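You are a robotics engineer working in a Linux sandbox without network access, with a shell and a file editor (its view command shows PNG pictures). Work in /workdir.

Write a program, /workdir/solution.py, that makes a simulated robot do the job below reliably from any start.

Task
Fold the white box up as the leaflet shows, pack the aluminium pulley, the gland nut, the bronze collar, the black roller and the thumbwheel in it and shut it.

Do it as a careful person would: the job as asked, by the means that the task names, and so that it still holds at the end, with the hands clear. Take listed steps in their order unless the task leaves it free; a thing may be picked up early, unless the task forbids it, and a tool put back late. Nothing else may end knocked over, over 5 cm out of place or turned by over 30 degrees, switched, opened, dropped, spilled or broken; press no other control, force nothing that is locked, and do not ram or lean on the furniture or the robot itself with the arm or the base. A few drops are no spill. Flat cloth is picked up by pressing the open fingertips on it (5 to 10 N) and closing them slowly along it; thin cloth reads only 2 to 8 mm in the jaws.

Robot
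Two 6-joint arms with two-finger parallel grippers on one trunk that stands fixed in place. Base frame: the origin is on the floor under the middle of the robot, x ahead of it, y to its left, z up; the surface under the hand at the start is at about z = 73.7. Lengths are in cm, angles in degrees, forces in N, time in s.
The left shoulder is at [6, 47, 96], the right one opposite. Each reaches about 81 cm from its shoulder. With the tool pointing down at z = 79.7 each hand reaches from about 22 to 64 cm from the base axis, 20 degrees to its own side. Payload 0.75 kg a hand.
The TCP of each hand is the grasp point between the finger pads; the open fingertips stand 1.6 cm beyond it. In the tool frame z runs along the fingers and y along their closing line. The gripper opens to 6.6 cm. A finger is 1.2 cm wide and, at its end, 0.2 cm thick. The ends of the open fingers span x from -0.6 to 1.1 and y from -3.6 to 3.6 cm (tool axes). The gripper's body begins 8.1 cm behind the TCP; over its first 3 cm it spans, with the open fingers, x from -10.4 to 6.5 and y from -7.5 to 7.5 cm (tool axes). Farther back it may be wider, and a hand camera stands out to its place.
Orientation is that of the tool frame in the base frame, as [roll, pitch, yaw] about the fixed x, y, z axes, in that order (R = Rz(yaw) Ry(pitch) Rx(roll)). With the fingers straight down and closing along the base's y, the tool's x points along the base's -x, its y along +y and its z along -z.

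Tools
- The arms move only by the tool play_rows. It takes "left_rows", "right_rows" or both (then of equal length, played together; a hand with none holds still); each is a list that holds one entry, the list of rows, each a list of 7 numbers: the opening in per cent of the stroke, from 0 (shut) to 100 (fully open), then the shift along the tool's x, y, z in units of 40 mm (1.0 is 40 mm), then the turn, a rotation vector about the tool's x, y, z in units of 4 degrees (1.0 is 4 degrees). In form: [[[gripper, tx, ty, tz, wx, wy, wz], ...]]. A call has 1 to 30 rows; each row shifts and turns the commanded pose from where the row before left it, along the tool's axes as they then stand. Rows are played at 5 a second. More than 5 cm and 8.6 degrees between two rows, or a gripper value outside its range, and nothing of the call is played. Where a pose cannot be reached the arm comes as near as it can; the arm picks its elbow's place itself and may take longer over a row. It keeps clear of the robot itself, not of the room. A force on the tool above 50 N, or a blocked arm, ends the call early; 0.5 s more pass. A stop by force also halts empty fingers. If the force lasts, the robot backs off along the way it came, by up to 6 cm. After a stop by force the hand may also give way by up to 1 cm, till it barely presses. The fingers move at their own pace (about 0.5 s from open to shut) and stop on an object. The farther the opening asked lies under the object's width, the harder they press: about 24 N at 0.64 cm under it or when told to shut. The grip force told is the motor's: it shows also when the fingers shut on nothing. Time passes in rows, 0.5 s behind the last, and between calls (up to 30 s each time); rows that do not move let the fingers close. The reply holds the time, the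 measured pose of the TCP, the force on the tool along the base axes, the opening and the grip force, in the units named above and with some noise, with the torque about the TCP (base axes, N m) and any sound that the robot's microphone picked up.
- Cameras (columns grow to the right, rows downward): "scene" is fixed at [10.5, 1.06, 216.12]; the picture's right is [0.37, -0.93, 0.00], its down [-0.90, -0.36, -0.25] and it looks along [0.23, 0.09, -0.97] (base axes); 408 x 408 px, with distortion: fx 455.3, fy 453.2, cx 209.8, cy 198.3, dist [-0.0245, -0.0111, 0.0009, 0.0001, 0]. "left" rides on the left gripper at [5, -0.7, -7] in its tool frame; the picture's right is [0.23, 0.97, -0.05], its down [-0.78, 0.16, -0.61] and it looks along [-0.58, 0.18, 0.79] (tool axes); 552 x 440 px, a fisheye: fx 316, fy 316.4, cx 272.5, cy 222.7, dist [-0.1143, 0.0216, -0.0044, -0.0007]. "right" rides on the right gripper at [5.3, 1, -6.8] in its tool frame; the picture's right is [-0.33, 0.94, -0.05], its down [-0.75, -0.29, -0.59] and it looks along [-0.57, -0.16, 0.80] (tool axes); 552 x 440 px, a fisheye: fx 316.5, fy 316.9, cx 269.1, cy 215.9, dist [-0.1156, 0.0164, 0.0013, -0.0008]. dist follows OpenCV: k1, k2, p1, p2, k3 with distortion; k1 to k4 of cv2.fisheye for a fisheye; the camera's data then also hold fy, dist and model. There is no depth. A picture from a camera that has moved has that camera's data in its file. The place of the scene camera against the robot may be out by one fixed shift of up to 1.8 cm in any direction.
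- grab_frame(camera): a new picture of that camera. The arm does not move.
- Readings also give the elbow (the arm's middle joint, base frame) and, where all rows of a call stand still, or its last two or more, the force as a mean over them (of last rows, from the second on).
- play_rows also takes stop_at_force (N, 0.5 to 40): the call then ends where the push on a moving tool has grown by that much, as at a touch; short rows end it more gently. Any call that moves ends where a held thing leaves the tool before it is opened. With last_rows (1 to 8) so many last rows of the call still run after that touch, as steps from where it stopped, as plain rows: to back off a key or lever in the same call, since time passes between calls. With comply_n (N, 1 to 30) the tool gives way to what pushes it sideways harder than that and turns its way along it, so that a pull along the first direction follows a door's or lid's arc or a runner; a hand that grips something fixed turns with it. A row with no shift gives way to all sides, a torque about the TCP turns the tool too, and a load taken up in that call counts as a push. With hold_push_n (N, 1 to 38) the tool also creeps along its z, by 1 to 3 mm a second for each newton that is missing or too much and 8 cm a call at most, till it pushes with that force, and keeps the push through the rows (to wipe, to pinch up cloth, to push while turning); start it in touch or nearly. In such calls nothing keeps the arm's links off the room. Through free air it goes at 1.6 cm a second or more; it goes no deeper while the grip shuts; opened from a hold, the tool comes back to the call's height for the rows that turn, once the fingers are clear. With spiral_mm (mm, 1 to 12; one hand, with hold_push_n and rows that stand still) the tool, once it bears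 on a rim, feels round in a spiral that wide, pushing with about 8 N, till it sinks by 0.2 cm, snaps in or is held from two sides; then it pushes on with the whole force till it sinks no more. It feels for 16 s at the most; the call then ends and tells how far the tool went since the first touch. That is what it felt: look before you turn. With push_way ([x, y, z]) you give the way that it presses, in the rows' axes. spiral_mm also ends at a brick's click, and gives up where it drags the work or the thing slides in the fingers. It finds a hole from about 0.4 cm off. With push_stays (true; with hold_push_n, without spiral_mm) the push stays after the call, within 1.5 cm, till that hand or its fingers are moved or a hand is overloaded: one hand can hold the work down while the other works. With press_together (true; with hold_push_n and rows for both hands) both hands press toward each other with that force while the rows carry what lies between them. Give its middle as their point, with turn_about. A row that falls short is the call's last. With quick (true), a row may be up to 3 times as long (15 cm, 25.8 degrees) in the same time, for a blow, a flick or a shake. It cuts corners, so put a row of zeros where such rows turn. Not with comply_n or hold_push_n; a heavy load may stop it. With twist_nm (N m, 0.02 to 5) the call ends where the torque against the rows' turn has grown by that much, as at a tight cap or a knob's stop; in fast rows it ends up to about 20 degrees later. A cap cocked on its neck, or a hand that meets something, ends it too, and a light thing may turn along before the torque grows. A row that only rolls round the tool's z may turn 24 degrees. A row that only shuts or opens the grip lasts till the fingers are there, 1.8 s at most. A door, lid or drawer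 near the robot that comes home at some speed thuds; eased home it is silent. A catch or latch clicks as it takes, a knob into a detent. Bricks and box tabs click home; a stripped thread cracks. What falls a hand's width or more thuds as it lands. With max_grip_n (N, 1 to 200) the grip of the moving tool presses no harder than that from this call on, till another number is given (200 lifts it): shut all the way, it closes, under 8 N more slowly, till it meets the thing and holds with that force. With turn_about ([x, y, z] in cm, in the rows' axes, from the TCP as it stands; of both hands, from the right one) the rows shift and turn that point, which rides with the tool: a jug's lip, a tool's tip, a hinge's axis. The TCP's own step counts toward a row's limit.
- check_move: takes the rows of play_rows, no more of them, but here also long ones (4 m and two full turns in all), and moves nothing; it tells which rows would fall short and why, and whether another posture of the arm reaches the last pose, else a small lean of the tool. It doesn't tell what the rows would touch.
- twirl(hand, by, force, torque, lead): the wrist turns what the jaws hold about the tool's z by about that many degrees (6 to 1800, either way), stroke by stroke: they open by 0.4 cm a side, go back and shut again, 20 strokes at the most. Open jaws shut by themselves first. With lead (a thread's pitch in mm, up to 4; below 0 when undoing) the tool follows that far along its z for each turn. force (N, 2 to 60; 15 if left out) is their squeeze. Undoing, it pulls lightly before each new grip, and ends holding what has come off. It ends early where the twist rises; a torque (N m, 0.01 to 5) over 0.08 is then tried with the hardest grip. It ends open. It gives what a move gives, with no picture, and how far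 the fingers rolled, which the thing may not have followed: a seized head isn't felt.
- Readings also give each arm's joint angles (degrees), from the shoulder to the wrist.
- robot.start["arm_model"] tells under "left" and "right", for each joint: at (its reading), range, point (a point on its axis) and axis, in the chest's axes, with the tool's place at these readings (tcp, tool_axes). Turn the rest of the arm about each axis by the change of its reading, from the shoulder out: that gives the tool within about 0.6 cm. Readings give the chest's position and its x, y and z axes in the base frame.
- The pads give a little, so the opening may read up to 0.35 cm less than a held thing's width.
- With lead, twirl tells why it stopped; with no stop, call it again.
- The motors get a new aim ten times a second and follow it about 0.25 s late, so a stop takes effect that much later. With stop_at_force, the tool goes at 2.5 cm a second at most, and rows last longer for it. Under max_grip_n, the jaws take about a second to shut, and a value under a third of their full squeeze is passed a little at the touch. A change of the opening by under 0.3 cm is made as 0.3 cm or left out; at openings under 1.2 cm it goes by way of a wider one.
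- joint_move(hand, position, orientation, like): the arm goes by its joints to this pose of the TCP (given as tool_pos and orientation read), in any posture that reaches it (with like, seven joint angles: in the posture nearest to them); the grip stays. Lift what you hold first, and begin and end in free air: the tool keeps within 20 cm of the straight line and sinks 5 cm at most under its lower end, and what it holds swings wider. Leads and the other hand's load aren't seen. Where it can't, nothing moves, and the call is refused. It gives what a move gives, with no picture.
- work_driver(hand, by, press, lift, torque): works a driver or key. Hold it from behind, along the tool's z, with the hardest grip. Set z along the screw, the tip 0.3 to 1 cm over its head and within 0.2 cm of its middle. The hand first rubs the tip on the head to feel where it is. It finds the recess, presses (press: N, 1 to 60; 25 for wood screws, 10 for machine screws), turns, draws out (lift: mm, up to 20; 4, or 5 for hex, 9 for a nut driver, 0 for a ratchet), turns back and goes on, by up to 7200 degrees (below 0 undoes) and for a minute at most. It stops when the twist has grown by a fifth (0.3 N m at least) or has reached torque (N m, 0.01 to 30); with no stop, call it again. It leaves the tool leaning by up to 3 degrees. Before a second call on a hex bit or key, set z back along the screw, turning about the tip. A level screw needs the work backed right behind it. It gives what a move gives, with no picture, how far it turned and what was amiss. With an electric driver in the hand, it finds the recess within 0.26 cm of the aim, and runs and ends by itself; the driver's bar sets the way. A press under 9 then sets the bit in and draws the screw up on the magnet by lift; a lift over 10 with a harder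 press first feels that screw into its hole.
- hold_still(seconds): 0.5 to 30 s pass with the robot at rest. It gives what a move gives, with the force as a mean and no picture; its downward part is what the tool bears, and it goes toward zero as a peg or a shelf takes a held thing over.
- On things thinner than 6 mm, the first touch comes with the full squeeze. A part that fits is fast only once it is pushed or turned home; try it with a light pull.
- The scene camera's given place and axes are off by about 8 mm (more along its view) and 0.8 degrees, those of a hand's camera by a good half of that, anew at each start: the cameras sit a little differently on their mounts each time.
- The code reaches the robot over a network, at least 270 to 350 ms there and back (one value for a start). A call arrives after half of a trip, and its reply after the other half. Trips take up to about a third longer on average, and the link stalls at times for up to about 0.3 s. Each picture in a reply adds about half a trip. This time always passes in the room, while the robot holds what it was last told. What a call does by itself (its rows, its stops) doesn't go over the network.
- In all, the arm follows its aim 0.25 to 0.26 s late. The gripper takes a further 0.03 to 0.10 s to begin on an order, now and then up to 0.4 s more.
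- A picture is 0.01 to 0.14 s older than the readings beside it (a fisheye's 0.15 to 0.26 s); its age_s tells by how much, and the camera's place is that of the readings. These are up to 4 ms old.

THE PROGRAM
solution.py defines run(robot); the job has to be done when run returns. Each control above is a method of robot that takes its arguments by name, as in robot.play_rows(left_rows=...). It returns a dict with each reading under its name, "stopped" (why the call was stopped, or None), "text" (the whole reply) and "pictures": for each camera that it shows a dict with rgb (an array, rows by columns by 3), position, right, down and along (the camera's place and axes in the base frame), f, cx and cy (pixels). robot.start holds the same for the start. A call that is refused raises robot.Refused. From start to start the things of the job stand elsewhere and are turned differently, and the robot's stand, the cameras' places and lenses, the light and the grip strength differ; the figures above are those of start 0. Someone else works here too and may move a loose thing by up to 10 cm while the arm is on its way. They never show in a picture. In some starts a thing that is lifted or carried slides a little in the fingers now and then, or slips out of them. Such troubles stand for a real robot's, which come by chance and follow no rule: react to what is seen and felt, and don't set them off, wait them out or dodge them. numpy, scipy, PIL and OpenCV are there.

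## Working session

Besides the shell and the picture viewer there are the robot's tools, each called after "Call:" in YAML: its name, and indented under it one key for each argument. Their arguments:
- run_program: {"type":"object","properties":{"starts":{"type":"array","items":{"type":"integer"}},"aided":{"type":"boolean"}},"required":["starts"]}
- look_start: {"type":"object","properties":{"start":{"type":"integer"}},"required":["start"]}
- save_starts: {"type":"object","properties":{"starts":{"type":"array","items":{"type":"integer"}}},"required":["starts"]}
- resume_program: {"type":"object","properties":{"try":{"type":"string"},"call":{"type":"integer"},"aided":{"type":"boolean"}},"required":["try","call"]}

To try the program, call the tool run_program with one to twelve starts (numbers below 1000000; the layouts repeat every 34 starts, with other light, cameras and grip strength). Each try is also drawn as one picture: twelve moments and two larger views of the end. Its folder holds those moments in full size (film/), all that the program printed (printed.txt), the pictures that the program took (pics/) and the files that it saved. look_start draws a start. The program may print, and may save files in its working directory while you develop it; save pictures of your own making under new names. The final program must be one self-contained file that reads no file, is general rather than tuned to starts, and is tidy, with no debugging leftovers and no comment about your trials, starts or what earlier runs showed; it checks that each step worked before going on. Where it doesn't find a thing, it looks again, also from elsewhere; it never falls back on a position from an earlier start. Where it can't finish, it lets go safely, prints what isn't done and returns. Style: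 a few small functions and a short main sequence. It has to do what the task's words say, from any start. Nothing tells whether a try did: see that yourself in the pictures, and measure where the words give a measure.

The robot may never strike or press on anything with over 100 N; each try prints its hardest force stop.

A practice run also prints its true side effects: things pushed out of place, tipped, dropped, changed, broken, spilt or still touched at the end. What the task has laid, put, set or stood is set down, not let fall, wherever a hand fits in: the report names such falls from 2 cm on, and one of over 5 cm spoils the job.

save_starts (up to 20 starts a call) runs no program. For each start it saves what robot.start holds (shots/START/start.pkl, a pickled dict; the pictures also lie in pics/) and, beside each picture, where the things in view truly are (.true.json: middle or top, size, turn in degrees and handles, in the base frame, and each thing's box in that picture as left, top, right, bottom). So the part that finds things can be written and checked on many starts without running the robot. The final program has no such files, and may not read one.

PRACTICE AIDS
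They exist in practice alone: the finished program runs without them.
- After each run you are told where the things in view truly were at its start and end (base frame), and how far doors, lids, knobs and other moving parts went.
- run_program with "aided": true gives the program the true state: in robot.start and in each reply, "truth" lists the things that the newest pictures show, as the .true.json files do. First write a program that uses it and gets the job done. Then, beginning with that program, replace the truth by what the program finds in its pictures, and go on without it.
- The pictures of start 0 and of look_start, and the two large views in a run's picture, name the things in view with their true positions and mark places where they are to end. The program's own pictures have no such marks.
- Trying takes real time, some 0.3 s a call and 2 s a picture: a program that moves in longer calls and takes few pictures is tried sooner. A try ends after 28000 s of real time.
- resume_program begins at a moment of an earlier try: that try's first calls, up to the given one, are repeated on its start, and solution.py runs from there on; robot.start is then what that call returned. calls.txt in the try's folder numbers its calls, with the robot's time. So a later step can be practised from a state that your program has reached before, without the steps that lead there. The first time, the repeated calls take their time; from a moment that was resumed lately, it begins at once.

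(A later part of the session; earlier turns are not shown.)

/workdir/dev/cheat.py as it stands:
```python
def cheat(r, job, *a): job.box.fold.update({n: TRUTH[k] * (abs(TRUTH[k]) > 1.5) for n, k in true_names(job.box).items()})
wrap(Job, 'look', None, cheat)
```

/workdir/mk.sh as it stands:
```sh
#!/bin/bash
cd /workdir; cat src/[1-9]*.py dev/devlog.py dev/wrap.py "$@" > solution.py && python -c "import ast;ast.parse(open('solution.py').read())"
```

```bash
cd /workdir && ls && wc -l src/*.py && cat src/1arm.py
```

```text
bak
dev
dev_ok040
final.sh
last.sh
mk.sh
mkx.py
pics
rec.pkl
rec.py
runs
seg.py
shots
show.sh
solution.py
src
start0
sum.py
tmp
  266 src/1arm.py
   89 src/2box.py
  307 src/3see.py
  194 src/4job.py
  358 src/5fold.py
  173 src/6pack.py
 1387 total
import copy
import functools
from collections import namedtuple

import cv2
import numpy as np
from scipy.optimize import least_squares
from scipy.spatial.distance import cdist
from scipy.spatial.transform import Rotation as Rot

X, Y, Z = np.eye(3)
SIDE = {'left': 1.0, 'right': -1.0}
OTHER = {'left': 'right', 'right': 'left'}
SHOULDER = {hand: np.array([6, 47 * s, 96]) for hand, s in SIDE.items()}
UPPER_ARM, FOREARM, WRIST_TO_TCP = np.array([5.955, 0.0, 30.0]), 30.0, 19.97
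TIP = np.array([0.27, 0.0, 1.58])
TOOL_AXES = np.array([[0, 0, 1.0], [0, 1, 0], [-1, 0, 0]])
JOINT_RANGE = np.radians([[-170, 170], [-100, 67], [20, 174], [-170, 170], [8, 122], [-171, 171]])
STIFFNESS = np.array([80.0, 350, 280, 65, 120, 20])
FRICTION = np.radians([0.25, 0.2, 0.45, 0.08, 0.15, 0.3])
LOAD_FRICTION = np.radians([0, 0.072, 0, 0, 0, 0])


def unit(v):
    return np.asarray(v, float) / np.linalg.norm(v)


def sind(a):
    return np.sin(np.radians(a))


def cosd(a):
    return np.cos(np.radians(a))


def turn(axis, angle):
    """Rotation matrix about a unit axis by an angle in radians."""
    k = np.array([[0, -axis[2], axis[1]], [axis[2], 0, -axis[0]], [-axis[1], axis[0], 0]])
    return np.eye(3) + np.sin(angle) * k + (1 - np.cos(angle)) * k @ k


def rotvec(R):
    return Rot.from_matrix(R).as_rotvec()


def rotmat(v):
    return Rot.from_rotvec(v).as_matrix()


def frame(z, x):
    """Tool orientation with the fingers along z and the camera's side toward x."""
    z = unit(z)
    x = unit(x - z * np.dot(x, z))
    return np.column_stack([x, np.cross(z, x), z])


def chain(hand, q):
    """Joint axes, points on them, fingertip position and tool orientation."""
    s = -SIDE[hand]
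    waist = turn(Z, s * q[0])
    shoulder = SHOULDER[hand]
    elbow = shoulder + waist @ turn(Y, q[1]) @ UPPER_ARM
    fore = waist @ turn(Y, q[1] + q[2] - np.pi / 2) @ turn(X, s * q[3])
    wrist = elbow + fore[:, 0] * FOREARM
    R = fore @ turn(Y, q[4]) @ turn(X, s * q[5]) @ TOOL_AXES
    axes = np.array([s * Z, waist[:, 1], waist[:, 1], s * fore[:, 0], fore[:, 1], s * R[:, 2]])
    return axes, np.array([shoulder, shoulder, elbow, wrist, wrist, wrist]), wrist + R @ (WRIST_TO_TCP * Z + TIP), R


def wrist_from_shoulder(hand, tip, R):
    return tip - R @ (WRIST_TO_TCP * Z + TIP) - SHOULDER[hand]


def solve_joints(hand, tip, R):
    """Joint angles that put the fingertips at a pose, or point the stretched arm at it."""
    s, w = -SIDE[hand], wrist_from_shoulder(hand, tip, R)
    upper, bend = np.linalg.norm(UPPER_ARM), np.arctan2(UPPER_ARM[0], UPPER_ARM[2])
    d = np.clip(np.linalg.norm(w), 1, upper + FOREARM - 0.01)
    lift = np.arccos((upper ** 2 + d ** 2 - FOREARM ** 2) / (2 * upper * d))
    elbow = np.pi - np.arccos((upper ** 2 + FOREARM ** 2 - d ** 2) / (2 * upper * FOREARM))
    arm = [s * np.arctan2(w[1], w[0]), np.arccos(unit(w)[2]) - lift - bend, elbow + bend]
    M = (turn(Z, s * arm[0]) @ turn(Y, arm[1] + arm[2] - np.pi / 2)).T @ R @ TOOL_AXES.T
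    return np.array(arm + [s * np.arctan2(M[1, 0], -M[2, 0]), np.arccos(np.clip(M[0, 0], -1, 1)),
                           s * np.arctan2(M[0, 1], M[0, 2])])


def gravity_torque(hand, q):
    axes, points, tip, R = chain(hand, q)
    shoulder, elbow, wrist = points[1:4]
    torque = np.zeros(6)
    for joints, mass, place in ((2, 0.79, 0.31 * shoulder + 0.69 * elbow), (3, 0.73, 0.38 * elbow + 0.62 * wrist),
                                (6, 0.72, tip + R @ [-1.9, 0, -12.0])):
        torque[:joints] += np.sum(axes * np.cross(place - points, -0.0981 * mass * Z), axis=1)[:joints]
    return torque


class Arm:
    """One arm: its readings, its commanded pose and its calibration."""

    def __init__(self, hand, reading):
        self.hand = hand
        self.adjust(np.zeros(11))
        self.lean, self.push, self.grip = np.zeros(6), np.zeros(3), 100.0
        self.read(reading)
        self.command = chain(hand, self.q)[2:]
        self.aim = self.q.copy()
        self.goal = self.pose()

    def adjust(self, errors):
        """Set the joints' offsets and the base's tilt and shift, each in units of its usual size."""
        self.offset = errors[:6] * np.radians([0.6, 0.5, 0.5, 2.5, 2, 2.5])
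        self.tilt = rotmat(np.radians([*errors[6:8], 0]) * 0.25)
        self.shift = errors[8:] * 0.3 + SHOULDER[self.hand] - self.tilt @ SHOULDER[self.hand]

    def read(self, reading):
        h = self.hand
        q = np.radians(np.delete(reading[h + '_joint angles'], 2))
        seen = Rot.from_euler('xyz', reading[h + '_orientation'], degrees=True).as_matrix()
        axes, points, tip, R = chain(h, q)
        A = np.vstack([np.cross(axes, tip - points).T * 0.06, axes.T, np.eye(6)])
        b = np.r_[(reading[h + '_tool_pos'] + seen @ TIP - tip) * 0.06, rotvec(seen @ R.T), np.zeros(6)]
        self.q = q + np.linalg.lstsq(A, b, rcond=None)[0]
        self.width, self.force = reading[h + '_width'], np.array(reading[h + '_ft_force'])

    def pose(self, q=None):
        tip, R = chain(self.hand, (self.q if q is None else q) + self.offset)[2:]
        return self.tilt @ tip + self.shift, self.tilt @ R

    def ideal(self, tip, R, **_):
        return self.hand, (tip - self.shift) @ self.tilt, self.tilt.T @ R

    def joints_for(self, tip, R):
        q = solve_joints(*self.ideal(tip, R)) - self.offset
        if np.any(q < JOINT_RANGE[:, 0]) or np.any(q > JOINT_RANGE[:, 1]):
            raise Stuck(f'the {self.hand} hand cannot reach {np.round(tip, 1)}')
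        return q

    def slack(self, path):
        """How much reach and joint travel is left along a path, in cm (four degrees count as one)."""
        q = np.unwrap([solve_joints(*self.ideal(**to)) - self.offset for to in path], axis=0)
        q -= 2 * np.pi * np.round(q.mean(axis=0) / (2 * np.pi))
        reach = max(np.linalg.norm(wrist_from_shoulder(*self.ideal(**to))) for to in path)
        travel = np.minimum(q.min(axis=0) - JOINT_RANGE[:, 0], JOINT_RANGE[:, 1] - q.max(axis=0))
        return np.r_[59.3 - reach, np.degrees(travel) / 4]

    def give(self, way):
        """How far the tips yield along a direction, in cm for each newton."""
        axes, points, tip, _ = chain(self.hand, self.q)
        return np.sum((np.cross(axes, tip - points) @ way) ** 2 / STIFFNESS) / 100

    def rows_to(self, tip, R, grip, push):
        """Rows that bring the true fingertips to a pose, allowing for sag, friction and a wanted push."""
        q = self.joints_for(tip, R)
        self.lean = np.clip(self.lean + (q - self.aim) / np.radians(0.06), -1, 1)
        self.aim, self.goal, self.grip, self.push = q, (tip, R), grip, push
        axes, points = chain(self.hand, q)[:2]
        weight = gravity_torque(self.hand, q)
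        q = q + (np.cross(axes, tip - points) @ push / 100 - weight) / STIFFNESS
        q = q + self.lean * (FRICTION + LOAD_FRICTION * np.abs(weight))
        (p0, R0), (p1, R1) = self.command, chain(self.hand, q)[2:]
        self.command = p1, R1
        shift, spin = p1 - R1 @ TIP - p0 + R0 @ TIP, rotvec(R0.T @ R1)
        n = int(max(np.linalg.norm(shift) / 4.8, np.linalg.norm(spin) / np.radians(8.4))) + 1
        return [[float(v) for v in (grip, *(shift @ R0 @ rotmat(spin * i / n) / n / 4), *(np.degrees(spin) / n / 4))]
                for i in range(n)]


class Stuck(Exception):
    """A step cannot be carried out."""


class Hands:
    def __init__(self, robot):
        self.robot = robot
        self.arm = {h: Arm(h, robot.start) for h in SIDE}
        self.reply, self.clicks = robot.start, 0

    def take(self, reply):
        self.reply = reply
        self.clicks += str(reply.get('heard')).count('click')
        for arm in self.arm.values():
            arm.read(reply)
        dev_reply(self, reply)  # dev

    def go(self, hand, to):
        """Swing by the joints through free air to a waypoint."""
        arm = self.arm[hand]
        aim = arm.joints_for(to['tip'], to['R'])
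        q = aim - gravity_torque(hand, aim) / STIFFNESS
        tip, R = chain(hand, q)[2:]
        for _ in range(4):
            try:
                reply = self.robot.joint_move(hand=hand, position=(tip - R @ TIP).tolist(),
                                              orientation=Rot.from_matrix(R).as_euler('xyz', degrees=True).tolist(),
                                              like=np.insert(np.degrees(q), 2, 0).tolist())
                break
            except self.robot.Refused:
                continue
        else:
            raise Stuck(f'the {hand} arm finds no way to {np.round(tip, 1)}')
        arm.lean = np.sign(aim - arm.aim)
        arm.command, arm.aim, arm.goal, arm.push = (tip, R), aim, (to['tip'], to['R']), 0 * Z
        self.take(reply)

    def park(self, hand):
        rest = np.array([28, 44 * SIDE[hand], 104.0])
        if np.any(self.arm[hand].goal[0] != rest):
            self.go(hand, dict(tip=rest, R=frame(-Z, -X)))

    def play(self, paths, step=2.5, wait=0):
        """Run each hand through its waypoints (dicts of tip, R, grip, push), both hands in step."""
        rows = {h: [] for h in paths}
        for points in zip(*paths.values()):
            legs, n = {}, 1
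            for h, to in zip(paths, points):
                arm = self.arm[h]
                p, R = arm.goal
                shift, spin = to.get('tip', p) - p, rotvec(R.T @ to.get('R', R))
                legs[h] = p, shift, R, spin, to.get('grip', arm.grip), arm.push, to.get('push', arm.push) - arm.push
                n = max(n, np.linalg.norm(shift) / step, np.linalg.norm(spin) / np.radians(7), np.linalg.norm(legs[h][-1]) / 4)
            for t in np.linspace(0, 1, int(np.ceil(n)) + 1)[1:]:
                for h, (p, shift, R, spin, grip, push, more) in legs.items():
                    rows[h] += self.arm[h].rows_to(p + t * shift, R @ rotmat(t * spin), grip, push + t * more)
                for h in rows:
                    rows[h] += [[rows[h][-1][0]] + [0.0] * 6] * (max(map(len, rows.values())) - len(rows[h]))
        for h in rows:
            rows[h] += [[rows[h][-1][0]] + [0.0] * 6] * wait
        for i in range(0, max(map(len, rows.values())), 30):
            self.take(self.robot.play_rows(**{h + '_rows': [rows[h][i:i + 30]] for h in rows}))
            if self.reply['stopped']:
                raise Stuck(self.reply['stopped'])

    def move(self, hand, step=2.5, wait=0, **to):
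        self.play({hand: [to]}, step, wait)

    def follow(self, hand, path, step=1.5):
        """Play a path. A waypoint may name a pause in seconds; shut fingers have to hold something then."""
        ends = sorted({i + 1 for i, to in enumerate(path) if 'pause' in to} | {len(path)})
        for start, end in zip([0] + ends, ends):
            last = path[end - 1]
            self.play({hand: path[start:end]}, step, wait=round(5 * last.get('pause', 0)))
            if 'pause' in last and last['grip'] == 0 and self.arm[hand].width < 0.1:
                raise Stuck(f'the {hand} hand holds nothing')

    def run_path(self, hand, path, step=2.5):
        self.go(hand, path[0])
        self.follow(hand, path, step)

    def open(self, hand):
        """Open the fingers and let the arm come to rest."""
        self.arm[hand].grip = 100
        self.take(self.robot.play_rows(**{hand + '_rows': [[[100] + [0] * 6] * 3]}))

    def let_go(self, *which):
        tips = {hand: self.arm[hand].pose()[0] for hand in which}
        self.play({hand: [dict(push=0 * Z, tip=tip), dict(tip=tip + 10 * Z)] for hand, tip in tips.items()})

    def retreat(self):
        """Open both hands where they are, draw them back and park them."""
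        for hand, arm in sorted(self.arm.items(), key=lambda item: -item[1].push[2]):
            tip, R = arm.pose()
            if tip[2] < 100:
                if arm.width < 3:
                    self.open(hand)
                self.go(hand, dict(tip=tip - 5 * R[:, 2] + 4 * Z + 2 * unit(SHOULDER[hand] - tip), R=R))
            self.park(hand)
```

```bash
cd /workdir && cat src/5fold.py
```

```text
CREASE_MOMENT = 1.5


def at_rest(angle):
    """Where a crease comes to rest after it was folded this far."""
    return max(0.0, 0.59 * (angle - 11.5))


def against_holder(job, hand, path):
    """One hand follows a path while the other pushes back; the box goes where the holding hand goes."""
    holder = job.hands.arm[OTHER[hand]]
    before = holder.pose()[0]
    job.hands.play({hand: path, holder.hand: [dict(push=holder.push * Z - to['push'] * [0.8, 0.8, 0]) for to in path]})
    job.box.middle[:2] += (holder.pose()[0] - before)[:2]


class Arc:
    """The way of one fingertip round a crease that lies on the table."""

    def __init__(self, box, hand, name, along, reach, lean, tilt=0, depth=1.1, slant=0):
        self.box, self.hand, self.reach, self.lean, self.tilt, self.depth = box, hand, reach, lean, tilt, depth
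        _, crease, self.out, outline = PANELS[name]
        self.side = toward_box(box, hand) if self.out[0] else X
        self.hinge = np.array([*crease, 0]) + along * np.abs(self.side)
        self.moment, self.slant = CREASE_MOMENT * np.ptp(np.array(outline) @ self.side[:2]), slant * self.side

    def radial(self, angle):
        return self.out * cosd(angle) + Z * sind(angle)

    def at(self, angle, beyond=0.0, up=0.0, push=0 * Z):
        z = -cosd(self.tilt) * self.radial(90 - self.lean) + sind(self.tilt) * self.side
        point = self.hinge + (self.reach + beyond) * self.radial(angle) + up * Z
        return waypoint(self.box, point, z, -self.side, finger=self.out, push=push)

    def behind(self, angle, force=0.0):
        """The fingertip on the panel's outer face, pushing it round."""
        return self.at(angle, np.interp(angle, [0, 50], [-0.3 - 0.2 * self.depth, -self.depth]), push=force * self.radial(angle + 90))

    def on_edge(self, angle, force, lift, beyond=0.0):
        """The fingertip pressed square against the panel's cut edge."""
        return self.at(angle, beyond, -0.12, lift * self.radial(angle + 90) - force * (self.radial(angle) + self.slant))

    def onto_edge(self, force):
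        """Down to the table just off the flat panel, and in against its edge."""
        return [self.at(0, 0.5, 9), self.at(0, 0.5, 0.3), self.on_edge(0, 0, -5, 0.5), self.on_edge(0, 3, -2.5, 0.2),
                self.on_edge(0, force, -2.5)]

    def outline(self, angle):
        return [self.at(0, 0.5, 10), self.at(0, 1.3)] + [self.behind(a) for a in np.linspace(0, angle, 4)[1:]]


def grips(box):
    """Ways to take hold of the box: by an upright side or, while it is flat, by two opposite edges between both hands."""
    def pinch(hand, side, tilt):
        way = toward_box(box, hand)
        return {hand: [waypoint(box, [*PANELS[side][1], z] - 4 * way, leaning(way, tilt), -way, grip)
                       for z, grip in [(12, 100)] + [(3, 100)] * 3 + [(3, 0)] * 3]}

    def squeeze(x, front, back, tilt):
        ends = Arc(box, box.front_hand, 'front wall', x, front, 12, tilt), Arc(box, box.lid_hand, 'back wall', x, back, 12, tilt)
        return {arc.hand: arc.onto_edge(7) + [arc.at(0, 0, 0.4, -6 * arc.out)] for arc in ends}
    hands = [box.front_hand] + [box.lid_hand] * (box.fold['lid'] < 5)
    sides = [side for side in ('near side', 'far side') if box.fold[side] > 70]
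    return ([pinch(hand, side, tilt) for tilt in (15, 33, 45) for hand in hands for side in sides]
            or [squeeze(*edges, tilt) for edges in ((0, 10.7, 24.65), (13.4, 5.55, 5.4), (-13.4, 5.55, 5.4)) for tilt in (0, 20)])


def slide_box(job, place):
    """Slide the box to a place, or as far toward it as any grip has room."""
    def rooms(way):
        return np.minimum.accumulate([np.min([job.room(*work) for work in paths.items()], initial=2) for paths in way])
    boxes = [job.box.moved(p) for p in np.linspace(job.box.place(), place, 6)]
    way = max(zip(*map(grips, boxes)), key=lambda way: (np.sum(rooms(way) > 0), rooms(way)[-1]))
    log('   grip room', rooms(way), list(way[0]))  # dev
    way = way[:max(2, np.sum(rooms(way) > 0))]
    for hand, path in way[0].items():
        job.hands.go(hand, path[0])
    job.hands.play(way[0])
    job.hands.play({hand: [paths[hand][-1] for paths in way] for hand in way[0]}, step=1)
    job.box = boxes[len(way) - 1]
    job.hands.play({hand: path[::-1] for hand, path in way[-1].items()})


def lift_edge(job, arc, force, top):
    """Press a pad against a flat panel's edge and carry the edge up until the crease has taken a set."""
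    arm, lift = job.hands.arm[arc.hand], 0.8 * arc.moment / arc.reach
    against_holder(job, arc.hand, arc.onto_edge(0)[:3])
    arc.hinge[2] += np.clip(arm.pose()[0][2] - arm.goal[0][2], -0.5, 0.1)
    against_holder(job, arc.hand, arc.onto_edge(0.55 * force)[3:])
    against_holder(job, arc.hand, [arc.on_edge(0, force, -2.5)])
    against_holder(job, arc.hand, [arc.on_edge(a, force, lift * min(a / 10, 1)) for a in np.linspace(0, top, 10)]
                   + [arc.at(top, 0.2), arc.at(top, 1.3), arc.at(top / 2, 1.3)])


def push_round(job, hand, pose, angles, force):
    """Follow pose(angle, force) through the angles, adding force wherever the fingertip lags."""
    arm, most = job.hands.arm[hand], 2 * force + 12
    for i, (a, b) in enumerate(zip(angles + angles[-1:] * 4, angles[1:] + angles[-1:] * 4)):
        against_holder(job, hand, [pose(t, force) for t in np.linspace(a, b, int((b - a) / 8) + 2)[1:]])
        way = pose(b, 1)['push']
        lag = (pose(b, 0)['tip'] - arm.pose()[0]) @ way
        if i >= len(angles) - 2 and lag < 0.3:
            break
        force = np.clip(force + 0.9 * lag / arm.give(way), 0, most)
    return force


def fold_over(job, arc, angle):
    """Get under a raised edge and fold the panel over by an angle."""
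    low, rest = 15 / arc.reach, at_rest(angle)
    job.hands.play({arc.hand: [arc.at(low, 1.3), arc.behind(low)]})
    angles = [*np.linspace(low, 0.85 * angle, 5), angle]
    force = push_round(job, arc.hand, arc.behind, angles, arc.moment / (arc.reach - arc.depth))
    back = rest - 60 / arc.reach
    against_holder(job, arc.hand, [arc.behind(a, force * max(0, a - rest) / (angle - rest))
                                   for a in np.linspace(angle, back, 9)] + [arc.at(back, 1.5), arc.at(back, 1.5, 4)])


def side_arc(box, name):
    return Arc(box, box.front_hand, name, along=-3, reach=5.12, lean=12, tilt=32 if name == 'far side' else 16)


def side_path(box, name):
    return side_arc(box, name).outline(162)


def raise_side(job, name, attempt):
    arc = side_arc(job.box, name)
    if job.box.fold[name] < 12:
        lift_edge(job, arc, 18 + 2.5 * attempt, 42)
    fold_over(job, arc, 162)


def on_panel(box, name, point, z, x, grip, fold):
    """A waypoint, given in the flat blank's axes, that rides on a panel."""
    p, z, x = box.at(box.folded(name, np.array(point) + np.array([0 * X, z, x]), **fold))
    return dict(tip=p, R=frame(z - p, x - p), grip=grip, push=0 * Z)


def roll_path(at, first, top, rest, pause):
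    """Shut the fingers on a panel, roll it round its crease, keep it there a while and let it go at rest."""
    path = [at(first, 0) | dict(pause=0.6)] + [at(a, 0) for a in np.linspace(first, top, 12)[1:]]
    path += [at(top, 0) | dict(pause=pause)] + [at(a, 0) for a in np.linspace(top, rest, 6)[1:]]
    return path + [at(rest, 50) | dict(pause=0.4), at(rest, 50, 6.5)]


def ear_path(box, name):
    side, (x, _), out, _ = PANELS[name]
    s, now = np.sign(x), box.fold[name]

    def at(angle, grip, up=0.0):
        return on_panel(box, name, (13.5 + up) * s * X + 11.6 * out, -s * X, s * out, grip, {name: angle, side: 88.5})
    first = max(now, 0)
    bent = first + 0.6 * (now - first)
    take = [to | dict(R=at(first, 0)['R']) for to in (at(bent, 100, 7), at(bent, 100), at((bent + first) / 2, 60))]
    return take + roll_path(at, first, 163, 86, 0)


def front_arcs(box):
    return Arc(box, box.front_hand, 'wall top', 0, 5.6, 20), Arc(box, box.front_hand, 'front wall', 0, 10.4, 35, depth=2.8)


def roll_pose(box, angle, force):
    """The inner finger on the inner wall, which stands at an angle to the table: near its crease, then wiping down it."""
    front = np.interp(angle, [20, 122, 190, 250], [0, 88, 88, 89])
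    fold = {'front wall': front, 'wall top': min(max(angle - front - 35, 0.35 * (angle - front)), 92)}
    fold['inner wall'] = angle - sum(fold.values())
    point = box.folded('inner wall', np.array([0, np.interp(angle, [205, 230, 248], [-14.55, -16.5, -18.6]), -0.2]), **fold)
    way = np.interp(angle, [45, 120, 150, 180, 230, 248], [35, 110, 160, 188, 202, 220])
    z = leaning(Y, np.interp(angle, [195, 245], [35, 0]))
    return waypoint(box, point, z, -X, 55, finger=Y, push=force * (Y * sind(way) + Z * cosd(way)))


def latch_pose(box, z, grip, force=0.0, down=0.0):
    """The fingers astride the double wall."""
    return waypoint(box, [0, -7.8, z], -Z, -X, grip, push=-force * Y - down * Z)


def seating_path(box):
    """Down with both fingertips on the top of the double wall, and up again."""
    return [waypoint(box, [0, -7.5, z], -Z, -Y, push=-f * Z) for z, f in ((9, 0), (5.9, 0), (5.4, 32), (5.4, 32), (5.9, 0), (9, 0))]


def front_path(box, _):
    top, wall = front_arcs(box)
    return top.outline(50) + wall.outline(90) + [roll_pose(box, a, 0) for a in (45, 120, 180, 248)] + seating_path(box)[:2]


def stand_front_wall(job, attempt):
    """Raise the front wall till the inner wall lies over the ears, with the inner finger on it."""
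    box, hand = job.box, job.box.front_hand
    (top, wall), roll = front_arcs(box), functools.partial(roll_pose, box)
    if sum(box.fold[name] for name in FRONT) > 120:
        outer = Arc(box, hand, 'front wall', 0, 5.1, 35, depth=1.6)
        job.hands.play({hand: [outer.at(15, 5, 9), outer.at(15, 5), outer.behind(35)]})
        force = push_round(job, hand, outer.behind, [35, 65, 86], 2)
        return job.hands.play({hand: [waypoint(box, [0, -8.4, 3.5], leaning(Y, 35), -X, g, -Y, force * Y) for g in (85, 70, 55, 55)]})
    if box.fold['front wall'] < 25:
        lift_edge(job, top, 18 + 2 * attempt, 50)
        fold_over(job, wall, 90)
    first, away = roll(45, 0), box.axes() @ -Y
    job.hands.play({hand: [dict(first, tip=first['tip'] + 4.5 * away + up * Z) for up in (9, 0)] + [first]})
    push_round(job, hand, roll, [45, 120], 5)
    push_round(job, hand, roll, [120, 150, 185], 9)


def latch_inner_wall(job):
    """Squeeze and push the inner wall's foot along the floor, and draw its tabs down into their slots."""
    hands, box, hand = job.hands, job.box, job.box.front_hand
    arm, clicks = hands.arm[hand], hands.clicks
    for force in (8, 16, 22, 25, 25, 25):
        against_holder(job, hand, [latch_pose(box, 1.2, 0, force, -0.2 * force)] * 5)
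        if arm.width < 0.4:
            raise Stuck('the front wall has not come up')
        if arm.width < 1 and force > 8:
            break
    against_holder(job, hand, [latch_pose(box, 0.6, 0, 18, 18)] * 3)
    against_holder(job, hand, [latch_pose(box, 0.6, 0), *[latch_pose(box, 0.6, 100)] * 4, latch_pose(box, 9, 100)])
    if hands.clicks == clicks:
        hands.follow(hand, seating_path(box))


def close_front(job, _, attempt):
    clicks = job.hands.clicks
    stand_front_wall(job, attempt)
    push_round(job, job.box.front_hand, functools.partial(roll_pose, job.box), [185, 205, 220, 232, 240, 248], 11)
    latch_inner_wall(job)
    return job.hands.clicks > clicks


def flap_pose(box, wall, lid, flap, grip=0, back=0.0, inside=0.0):
    return on_panel(box, 'flap', [0, 30.4 + back, inside], -Y, -X, grip, {'back wall': wall, 'lid': lid, 'flap': flap})


def lid_arc(box):
    """The lid is lifted by the slanting end of a wing, since its flap would buckle."""
    return Arc(box, box.lid_hand, 'lid', 12.2, 13.86, 25, slant=0.34)


def back_wall_path(box):
    """Get under the flap's raised edge, lift the lid, take it by the flap and pull the back wall up with it."""
    arc = Arc(box, box.lid_hand, 'lid', 0, 19.54, 25)
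    path = [arc.at(0, 1.3, 16), arc.at(1.5, 1.3)]
    path += [arc.at(a, np.interp(a, [1.5, 8, 25, 55], [-0.5, -1.4, -1.5, -2.4])) for a in (1.5, 8, 16, 25, 35, 45, 55, 65)]
    path += [flap_pose(box, 0, 65, 8, g, inside=0.031 * g) for g in (100, 80, 60, 40, 20)]
    path += [flap_pose(box, 0, 65, 8) | dict(pause=0.6)]
    up = [flap_pose(box, b, np.interp(b, [0, 70], [65, 16]), 0) for b in np.linspace(10, 86, 8)]
    path += [to | dict(push=-7 * to['R'][:, 2]) for to in up]
    path += [path[-1] | dict(pause=4)] + [flap_pose(box, b, 18, 0) for b in (70, 54)]
    return path + [flap_pose(box, 54, 18, 0, 70) | dict(pause=0.6), flap_pose(box, 54, 18, 0, 70, 6)]


def lid_path(box, _):
    return lid_arc(box).outline(60) + back_wall_path(box)


def raise_lid(job, _, attempt):
    arc = lid_arc(job.box)
    if job.box.folded('flap', 32.8 * Y)[2] < 3:
        lift_edge(job, arc, 13 + 2 * attempt, 60)
    job.hands.follow(arc.hand, [arc.at(0, 7, 16)] + back_wall_path(job.box))


def wing_path(box, name):
    out, now = PANELS[name][2], max(box.fold[name], 0)

    def at(angle, grip, up=0.0):
        return on_panel(box, name, 13 * out + (25.3 + up) * Y, -Y * cosd(27) - out * sind(27), -out, grip, {name: angle})
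    wide = 100 if now < 45 else 60
    return [at(now, wide, 6), at(now, wide)] + roll_path(at, now, 158, 88, 5)


def flap_path(box, name):
    """The lid is dipped toward the end of the roll, to give the wrist room."""
    wall, lid, now, rest = box.fold['back wall'], box.fold['lid'], max(box.fold[name], 0), 73

    def at(angle, grip, back=0.0):
        return flap_pose(box, np.interp(angle, [rest, 130], [wall, 10]), np.interp(angle, [rest, 130], [lid, 8]), angle, grip, back)
    return [at(now, 100, 7), at(now, 100)] + roll_path(at, now, 130, rest, 6)


def wrench_pose(box, lid, force=0.0):
    """The lower finger on the back wall, the upper one on the lid, which is folded by an angle."""
    low = np.array([0, 8.3, 4.0])
    way, out = -Y * sind(lid) + Z * cosd(lid), Y * cosd(lid) + Z * sind(lid)
    start = np.array([0, 8.15, 5.11]) + 0.15 * out - low
    across = unit(start + way * (np.sqrt(6.6 ** 2 - (start @ out) ** 2) - start @ way))
    return waypoint(box, low + 3.3 * across, np.cross(X, across), -X, push=-force * out)


def front_pose(box, y, z, force=0.0):
    """The leading corners of both fingertips at a place before the box."""
    return waypoint(box, [0, y - 0.49, z - 0.85], leaning(Y, 60), -Y, push=force * Y)


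def tuck_pose(box, lid, flap, force=0.0):
    _, y, z = box.folded('flap', np.array([0, 30.8, -0.15]), **{'back wall': 90, 'lid': lid, 'flap': flap})
    return front_pose(box, y, z, force)


def stop_path(box, _):
    return [front_pose(box, -12, 12), front_pose(box, -11, 4.3), front_pose(box, -8.3, 4.3)]


def sweep_path(box, _):
    """In under the lid from behind, which stands it and the back wall up, and on round the lid's crease."""
    path = [waypoint(box, [0, y, z], -Y * cosd(a) - Z * sind(a), -X, g) for y, z, a, g in
            ((33, 18, 25, 0), (33, 7.5, 12, 0), (20, 8, 12, 0), (14, 8.5, 16, 0), (11, 8, 20, 40), (9.5, 7, 22, 100))]
    return path + [wrench_pose(box, 35, 3), wrench_pose(box, 90)]


def shut_lid(job, name, _):
    hands, box = job.hands, job.box
    back, front = box.lid_hand, box.front_hand
    hands.follow(back, sweep_path(box, name)[:-1])
    force = push_round(job, back, functools.partial(wrench_pose, box), [35, 50, 64], 4)
    hands.play({front: [front_pose(box, -12, 4.3), front_pose(box, -12, 9), tuck_pose(box, 64, 50)]})
    for lid, flap, push in ((64, 75, 0), (64, 95, 3), (64, 112, 6), (71, 106, 5), (78, 99, 4), (78, 99, 4)):
        hands.play({back: [wrench_pose(box, lid, force)], front: [tuck_pose(box, lid, flap, push)]}, step=0.5)
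    hands.play({back: [wrench_pose(box, 83, force + 2)]})
    hands.play({front: [front_pose(box, -11, 7)]})
    hands.play({back: [wrench_pose(box, 90, force), wrench_pose(box, 90, 10)]}, wait=20)
    hands.let_go(back)


# A step of the leaflet. The hand at the lid's end (or else the front's) goes to the start of path(box, panel) and does
# work(job, panel, attempt), or just follows the path, while the other one has followed hold(box, hand). The folds should
# come to rest as in result; the step is done when those of its panels add up to least.
Step = namedtuple('Step', 'panels at_lid hold path work result least')


def pressing(x, y):
    return functools.partial(hold_path, spot=(x, y))


FRONT = ('front wall', 'wall top', 'inner wall')
FOLDS = [
    *[Step([f'{end} side'], False, pressing(x, -2.5), side_path, raise_side,
           {f'{end} side': 90, f'{end} front ear': -40, f'{end} back ear': -40}, 80) for end, x in (('far', -5), ('near', 5))],
    *[Step([ear], 'back' in ear, pressing(0, -16 if 'back' in ear else 16), ear_path, None, {ear: 82}, 55)
      for ear in ('near front ear', 'near back ear', 'far back ear', 'far front ear')],
    Step(FRONT, False, pressing(0, 5), front_path, close_front, dict.fromkeys(FRONT, 90), 240),
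    Step(['back wall', 'lid'], True, pressing(0, -2.5), lid_path, raise_lid, {'back wall': 30, 'lid': 20}, 30),
    *[Step([wing], True, pressing(0, -2.5), wing_path, None, {wing: 90}, 78) for wing in ('far wing', 'near wing')],
    Step(['flap'], True, pressing(0, -2.5), flap_path, None, {'flap': 75}, 55),
]
SHUT = Step(['back wall', 'lid'], True, stop_path, sweep_path, shut_lid, {'back wall': 89, 'lid': 92}, 172)


def worker(step, box):
    return box.lid_hand if step.at_lid else box.front_hand


def step_paths(step, box):
    hand = worker(step, box)
    return {hand: step.path(box, step.panels[0]), OTHER[hand]: step.hold(box, OTHER[hand])[1:]}
```

```bash
cd /workdir && cat dev/y3.py dev/y0.py mkx.py
```

```text
def note(job, hand, label, *keys):
    a, b = job.hands.arm[hand], job.box; p, R = a.pose(); A = b.axes()
    o = job.hands.arm[OTHER[hand]]
    log('@', label, 'at', vec(b.local(p)), 'e', vec((p - a.goal[0]) @ A), 'push', vec(a.push @ A, 0), 'F', vec(a.force @ A, 0), f'w{a.width:.1f}', 'h', vec(b.local(o.pose()[0])[:2], 1), *[f'{k}={TRUTH[k]:.0f}' for k in keys])
def press(job, hand, push):
    arm = job.hands.arm[hand]; arm.goal, arm.aim = arm.pose(), arm.q
    against_holder(job, hand, [dict(push=job.box.axes() @ push)])
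def experiment(job):
    hands = job.hands; hand = job.box.front_hand; step = FOLDS[6]; arm = hands.arm[hand]
    hands.run_path(OTHER[hand], step.hold(job.box, OTHER[hand]))
    b0 = job.box
    try: job.glance(hand)
    except Stuck: log('@ jump', b0.middle, job.box.middle); save('glance', job, before=b0, camera=job.camera); job.box = b0
    box = job.box; (top, wall), roll = front_arcs(box), functools.partial(roll_pose, box)
    hands.go(hand, front_path(box, 0)[0])
    def show(label):
        p, R = arm.pose(); c = box.local(p + arm.width / 2 * R[:, 1] * np.sign(R[:, 1] @ box.axes()[:, 1])) - [0, -8.15, 5.1]
        F, T, I = [TRUTH[k] for k in 'FTI']; h = np.array([-5.1 * cosd(F) - .68 * cosd(F + T), 5.1 * sind(F) - 5.1 + .68 * sind(F + T)]); s = F + T + I
        u = np.array([-cosd(s), sind(s)]); P = arm.push @ box.axes()
        log('@', label, f'r{np.hypot(*c[1:]):.2f} phi{np.degrees(np.arctan2(c[1], c[2])):.0f} d{(c[1:] - h) @ u:.2f} off{(c[1:] - h) @ [-u[1], u[0]]:.2f} P{np.linalg.norm(P):.0f}@{np.degrees(np.arctan2(P[1], P[2])) % 360:.0f} F', vec((arm.force @ box.axes())[1:], 0), f'w{arm.width:.1f} {F:.0f}/{T:.0f}/{I:.0f}')
        return np.degrees(np.arctan2(c[1], c[2]))
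    lift_edge(job, top, 20, 50); show(f'lift {top.hinge[2]:.2f}')
    fold_over(job, wall, 90); show('over')
    first, away = roll(45, 0), box.axes() @ -Y
    job.hands.play({hand: [dict(first, tip=first['tip'] + 4.5 * away + up * Z) for up in (9, 0)] + [first]})
    push_round(job, hand, roll, [45, 120], 5); phi = show('120')
    force = 8
    for i in range(16):
        a = phi + 8
        against_holder(job, hand, [waypoint(box, [0, -8.15 + 1.3 * sind(a), 5.1 + 1.3 * cosd(a)], leaning(Y, 35), -X, 55, Y, force * (Y * cosd(phi + 15) - Z * sind(phi + 15)))])
        before, phi = phi, show(i)
        force = min(force + 3.5 * (phi - before < 10), 38)
        if phi > 110: break
    for a, f in ((205, 14), (220, 12), (230, 11), (240, 10), (248, 10)):
        against_holder(job, hand, [roll(a - 4, f), roll(a, f)]); show(a)
    latch_inner_wall(job); show(f'clicks {hands.clicks}')
def note(job, hand, label, *keys):
    a, b = job.hands.arm[hand], job.box; p, R = a.pose(); A = b.axes()
    o = job.hands.arm[OTHER[hand]]
    log('@', label, 'at', vec(b.local(p)), 'e', vec((p - a.goal[0]) @ A), 'push', vec(a.push @ A, 0), 'F', vec(a.force @ A, 0), f'w{a.width:.1f}', 'h', vec(b.local(o.pose()[0])[:2], 1), *[f'{k}={TRUTH[k]:.0f}' for k in keys])
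def press(job, hand, push):
    arm = job.hands.arm[hand]; arm.goal, arm.aim = arm.pose(), arm.q
    against_holder(job, hand, [dict(push=job.box.axes() @ push)])
# mkx.py EXPERIMENT_FILE STARTS... : dev build that skips the survey by using saved calibrations
import sys,pickle,glob,base64,zlib,subprocess,numpy as np
D={}
for s in sys.argv[2:]:
    s,_,t=s.partition('@')
    for d in sorted(glob.glob(f'/workdir/runs/*_start{s}'))[::-1]:
        try: l=pickle.load(open(d+'/looks.pkl','rb'))
        except Exception: continue
        if l['kind']=='survey': break
    for c in l['camera'].values(): c['clear']=c['clear'].astype(np.uint8)
    D[s]=dict(state=l['state'],camera=l['camera'],frames=l['frames'],things=l['things'])
blob=base64.b85encode(zlib.compress(pickle.dumps(D)))
open('/workdir/tmp/blob.py','w').write(f'''
import base64, zlib
SAVED = pickle.loads(zlib.decompress(base64.b85decode({blob!r})))
def revive(o):
    if isinstance(o, dict):
        d = {{k: revive(v) for k, v in o.items() if k != '__class__'}}
        if '__class__' in o: c = globals()[o['__class__']]; x = c.__new__(c); x.__dict__.update(d); return x
        return d
    return type(o)(revive(v) for v in o) if isinstance(o, (list, tuple)) else o
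def restore(robot):
    job = Job(robot); truth(robot.grab_frame(camera='scene'))
    DEV['start'] = s = min(SAVED, key=lambda s: min(np.abs(np.subtract(t['centre'], DEV[n]['centre'])).sum() for n, t in SAVED[s]['things'].items() if n in DEV))
    l = revive(SAVED[s]); job.__dict__.update(l['state']); DEV['frames'] = l['frames']
    for h, c in l['camera'].items():
        a = job.hands.arm[h]; a.offset, a.tilt, a.shift = c.arm.offset, c.arm.tilt, c.arm.shift; a.goal = a.pose(); c.arm = a; c.clear = c.clear.astype(np.float32)
    job.camera = l['camera']; see(job)
    job.parts.update({{n: np.r_[mine(DEV[n]['centre'])[:2], job.ground] for n in PARTS if n in DEV}})
    DEV['H'] = job.hands; log('## 0 survey z', job.box.middle[2])
    return job
def see(job):
    truth(job.robot.grab_frame(camera='scene'))
    DEV['box'] = job.box = job.box.moved(mine(TRUTH['box'], TRUTH['box'][3]), {{n: TRUTH.get(k, 0) * (abs(TRUTH.get(k, 0)) > 1.5) for n, k in true_names(job.box).items()}})
def run(robot):
    try: experiment(restore(robot))
    except Exception: log('## CRASH', traceback.format_exc()); print(traceback.format_exc()[-600:])
    log('###', clock(), 'END')
''')
subprocess.run(['/workdir/mk.sh','dev/cheat.py','tmp/blob.py',sys.argv[1]])
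```

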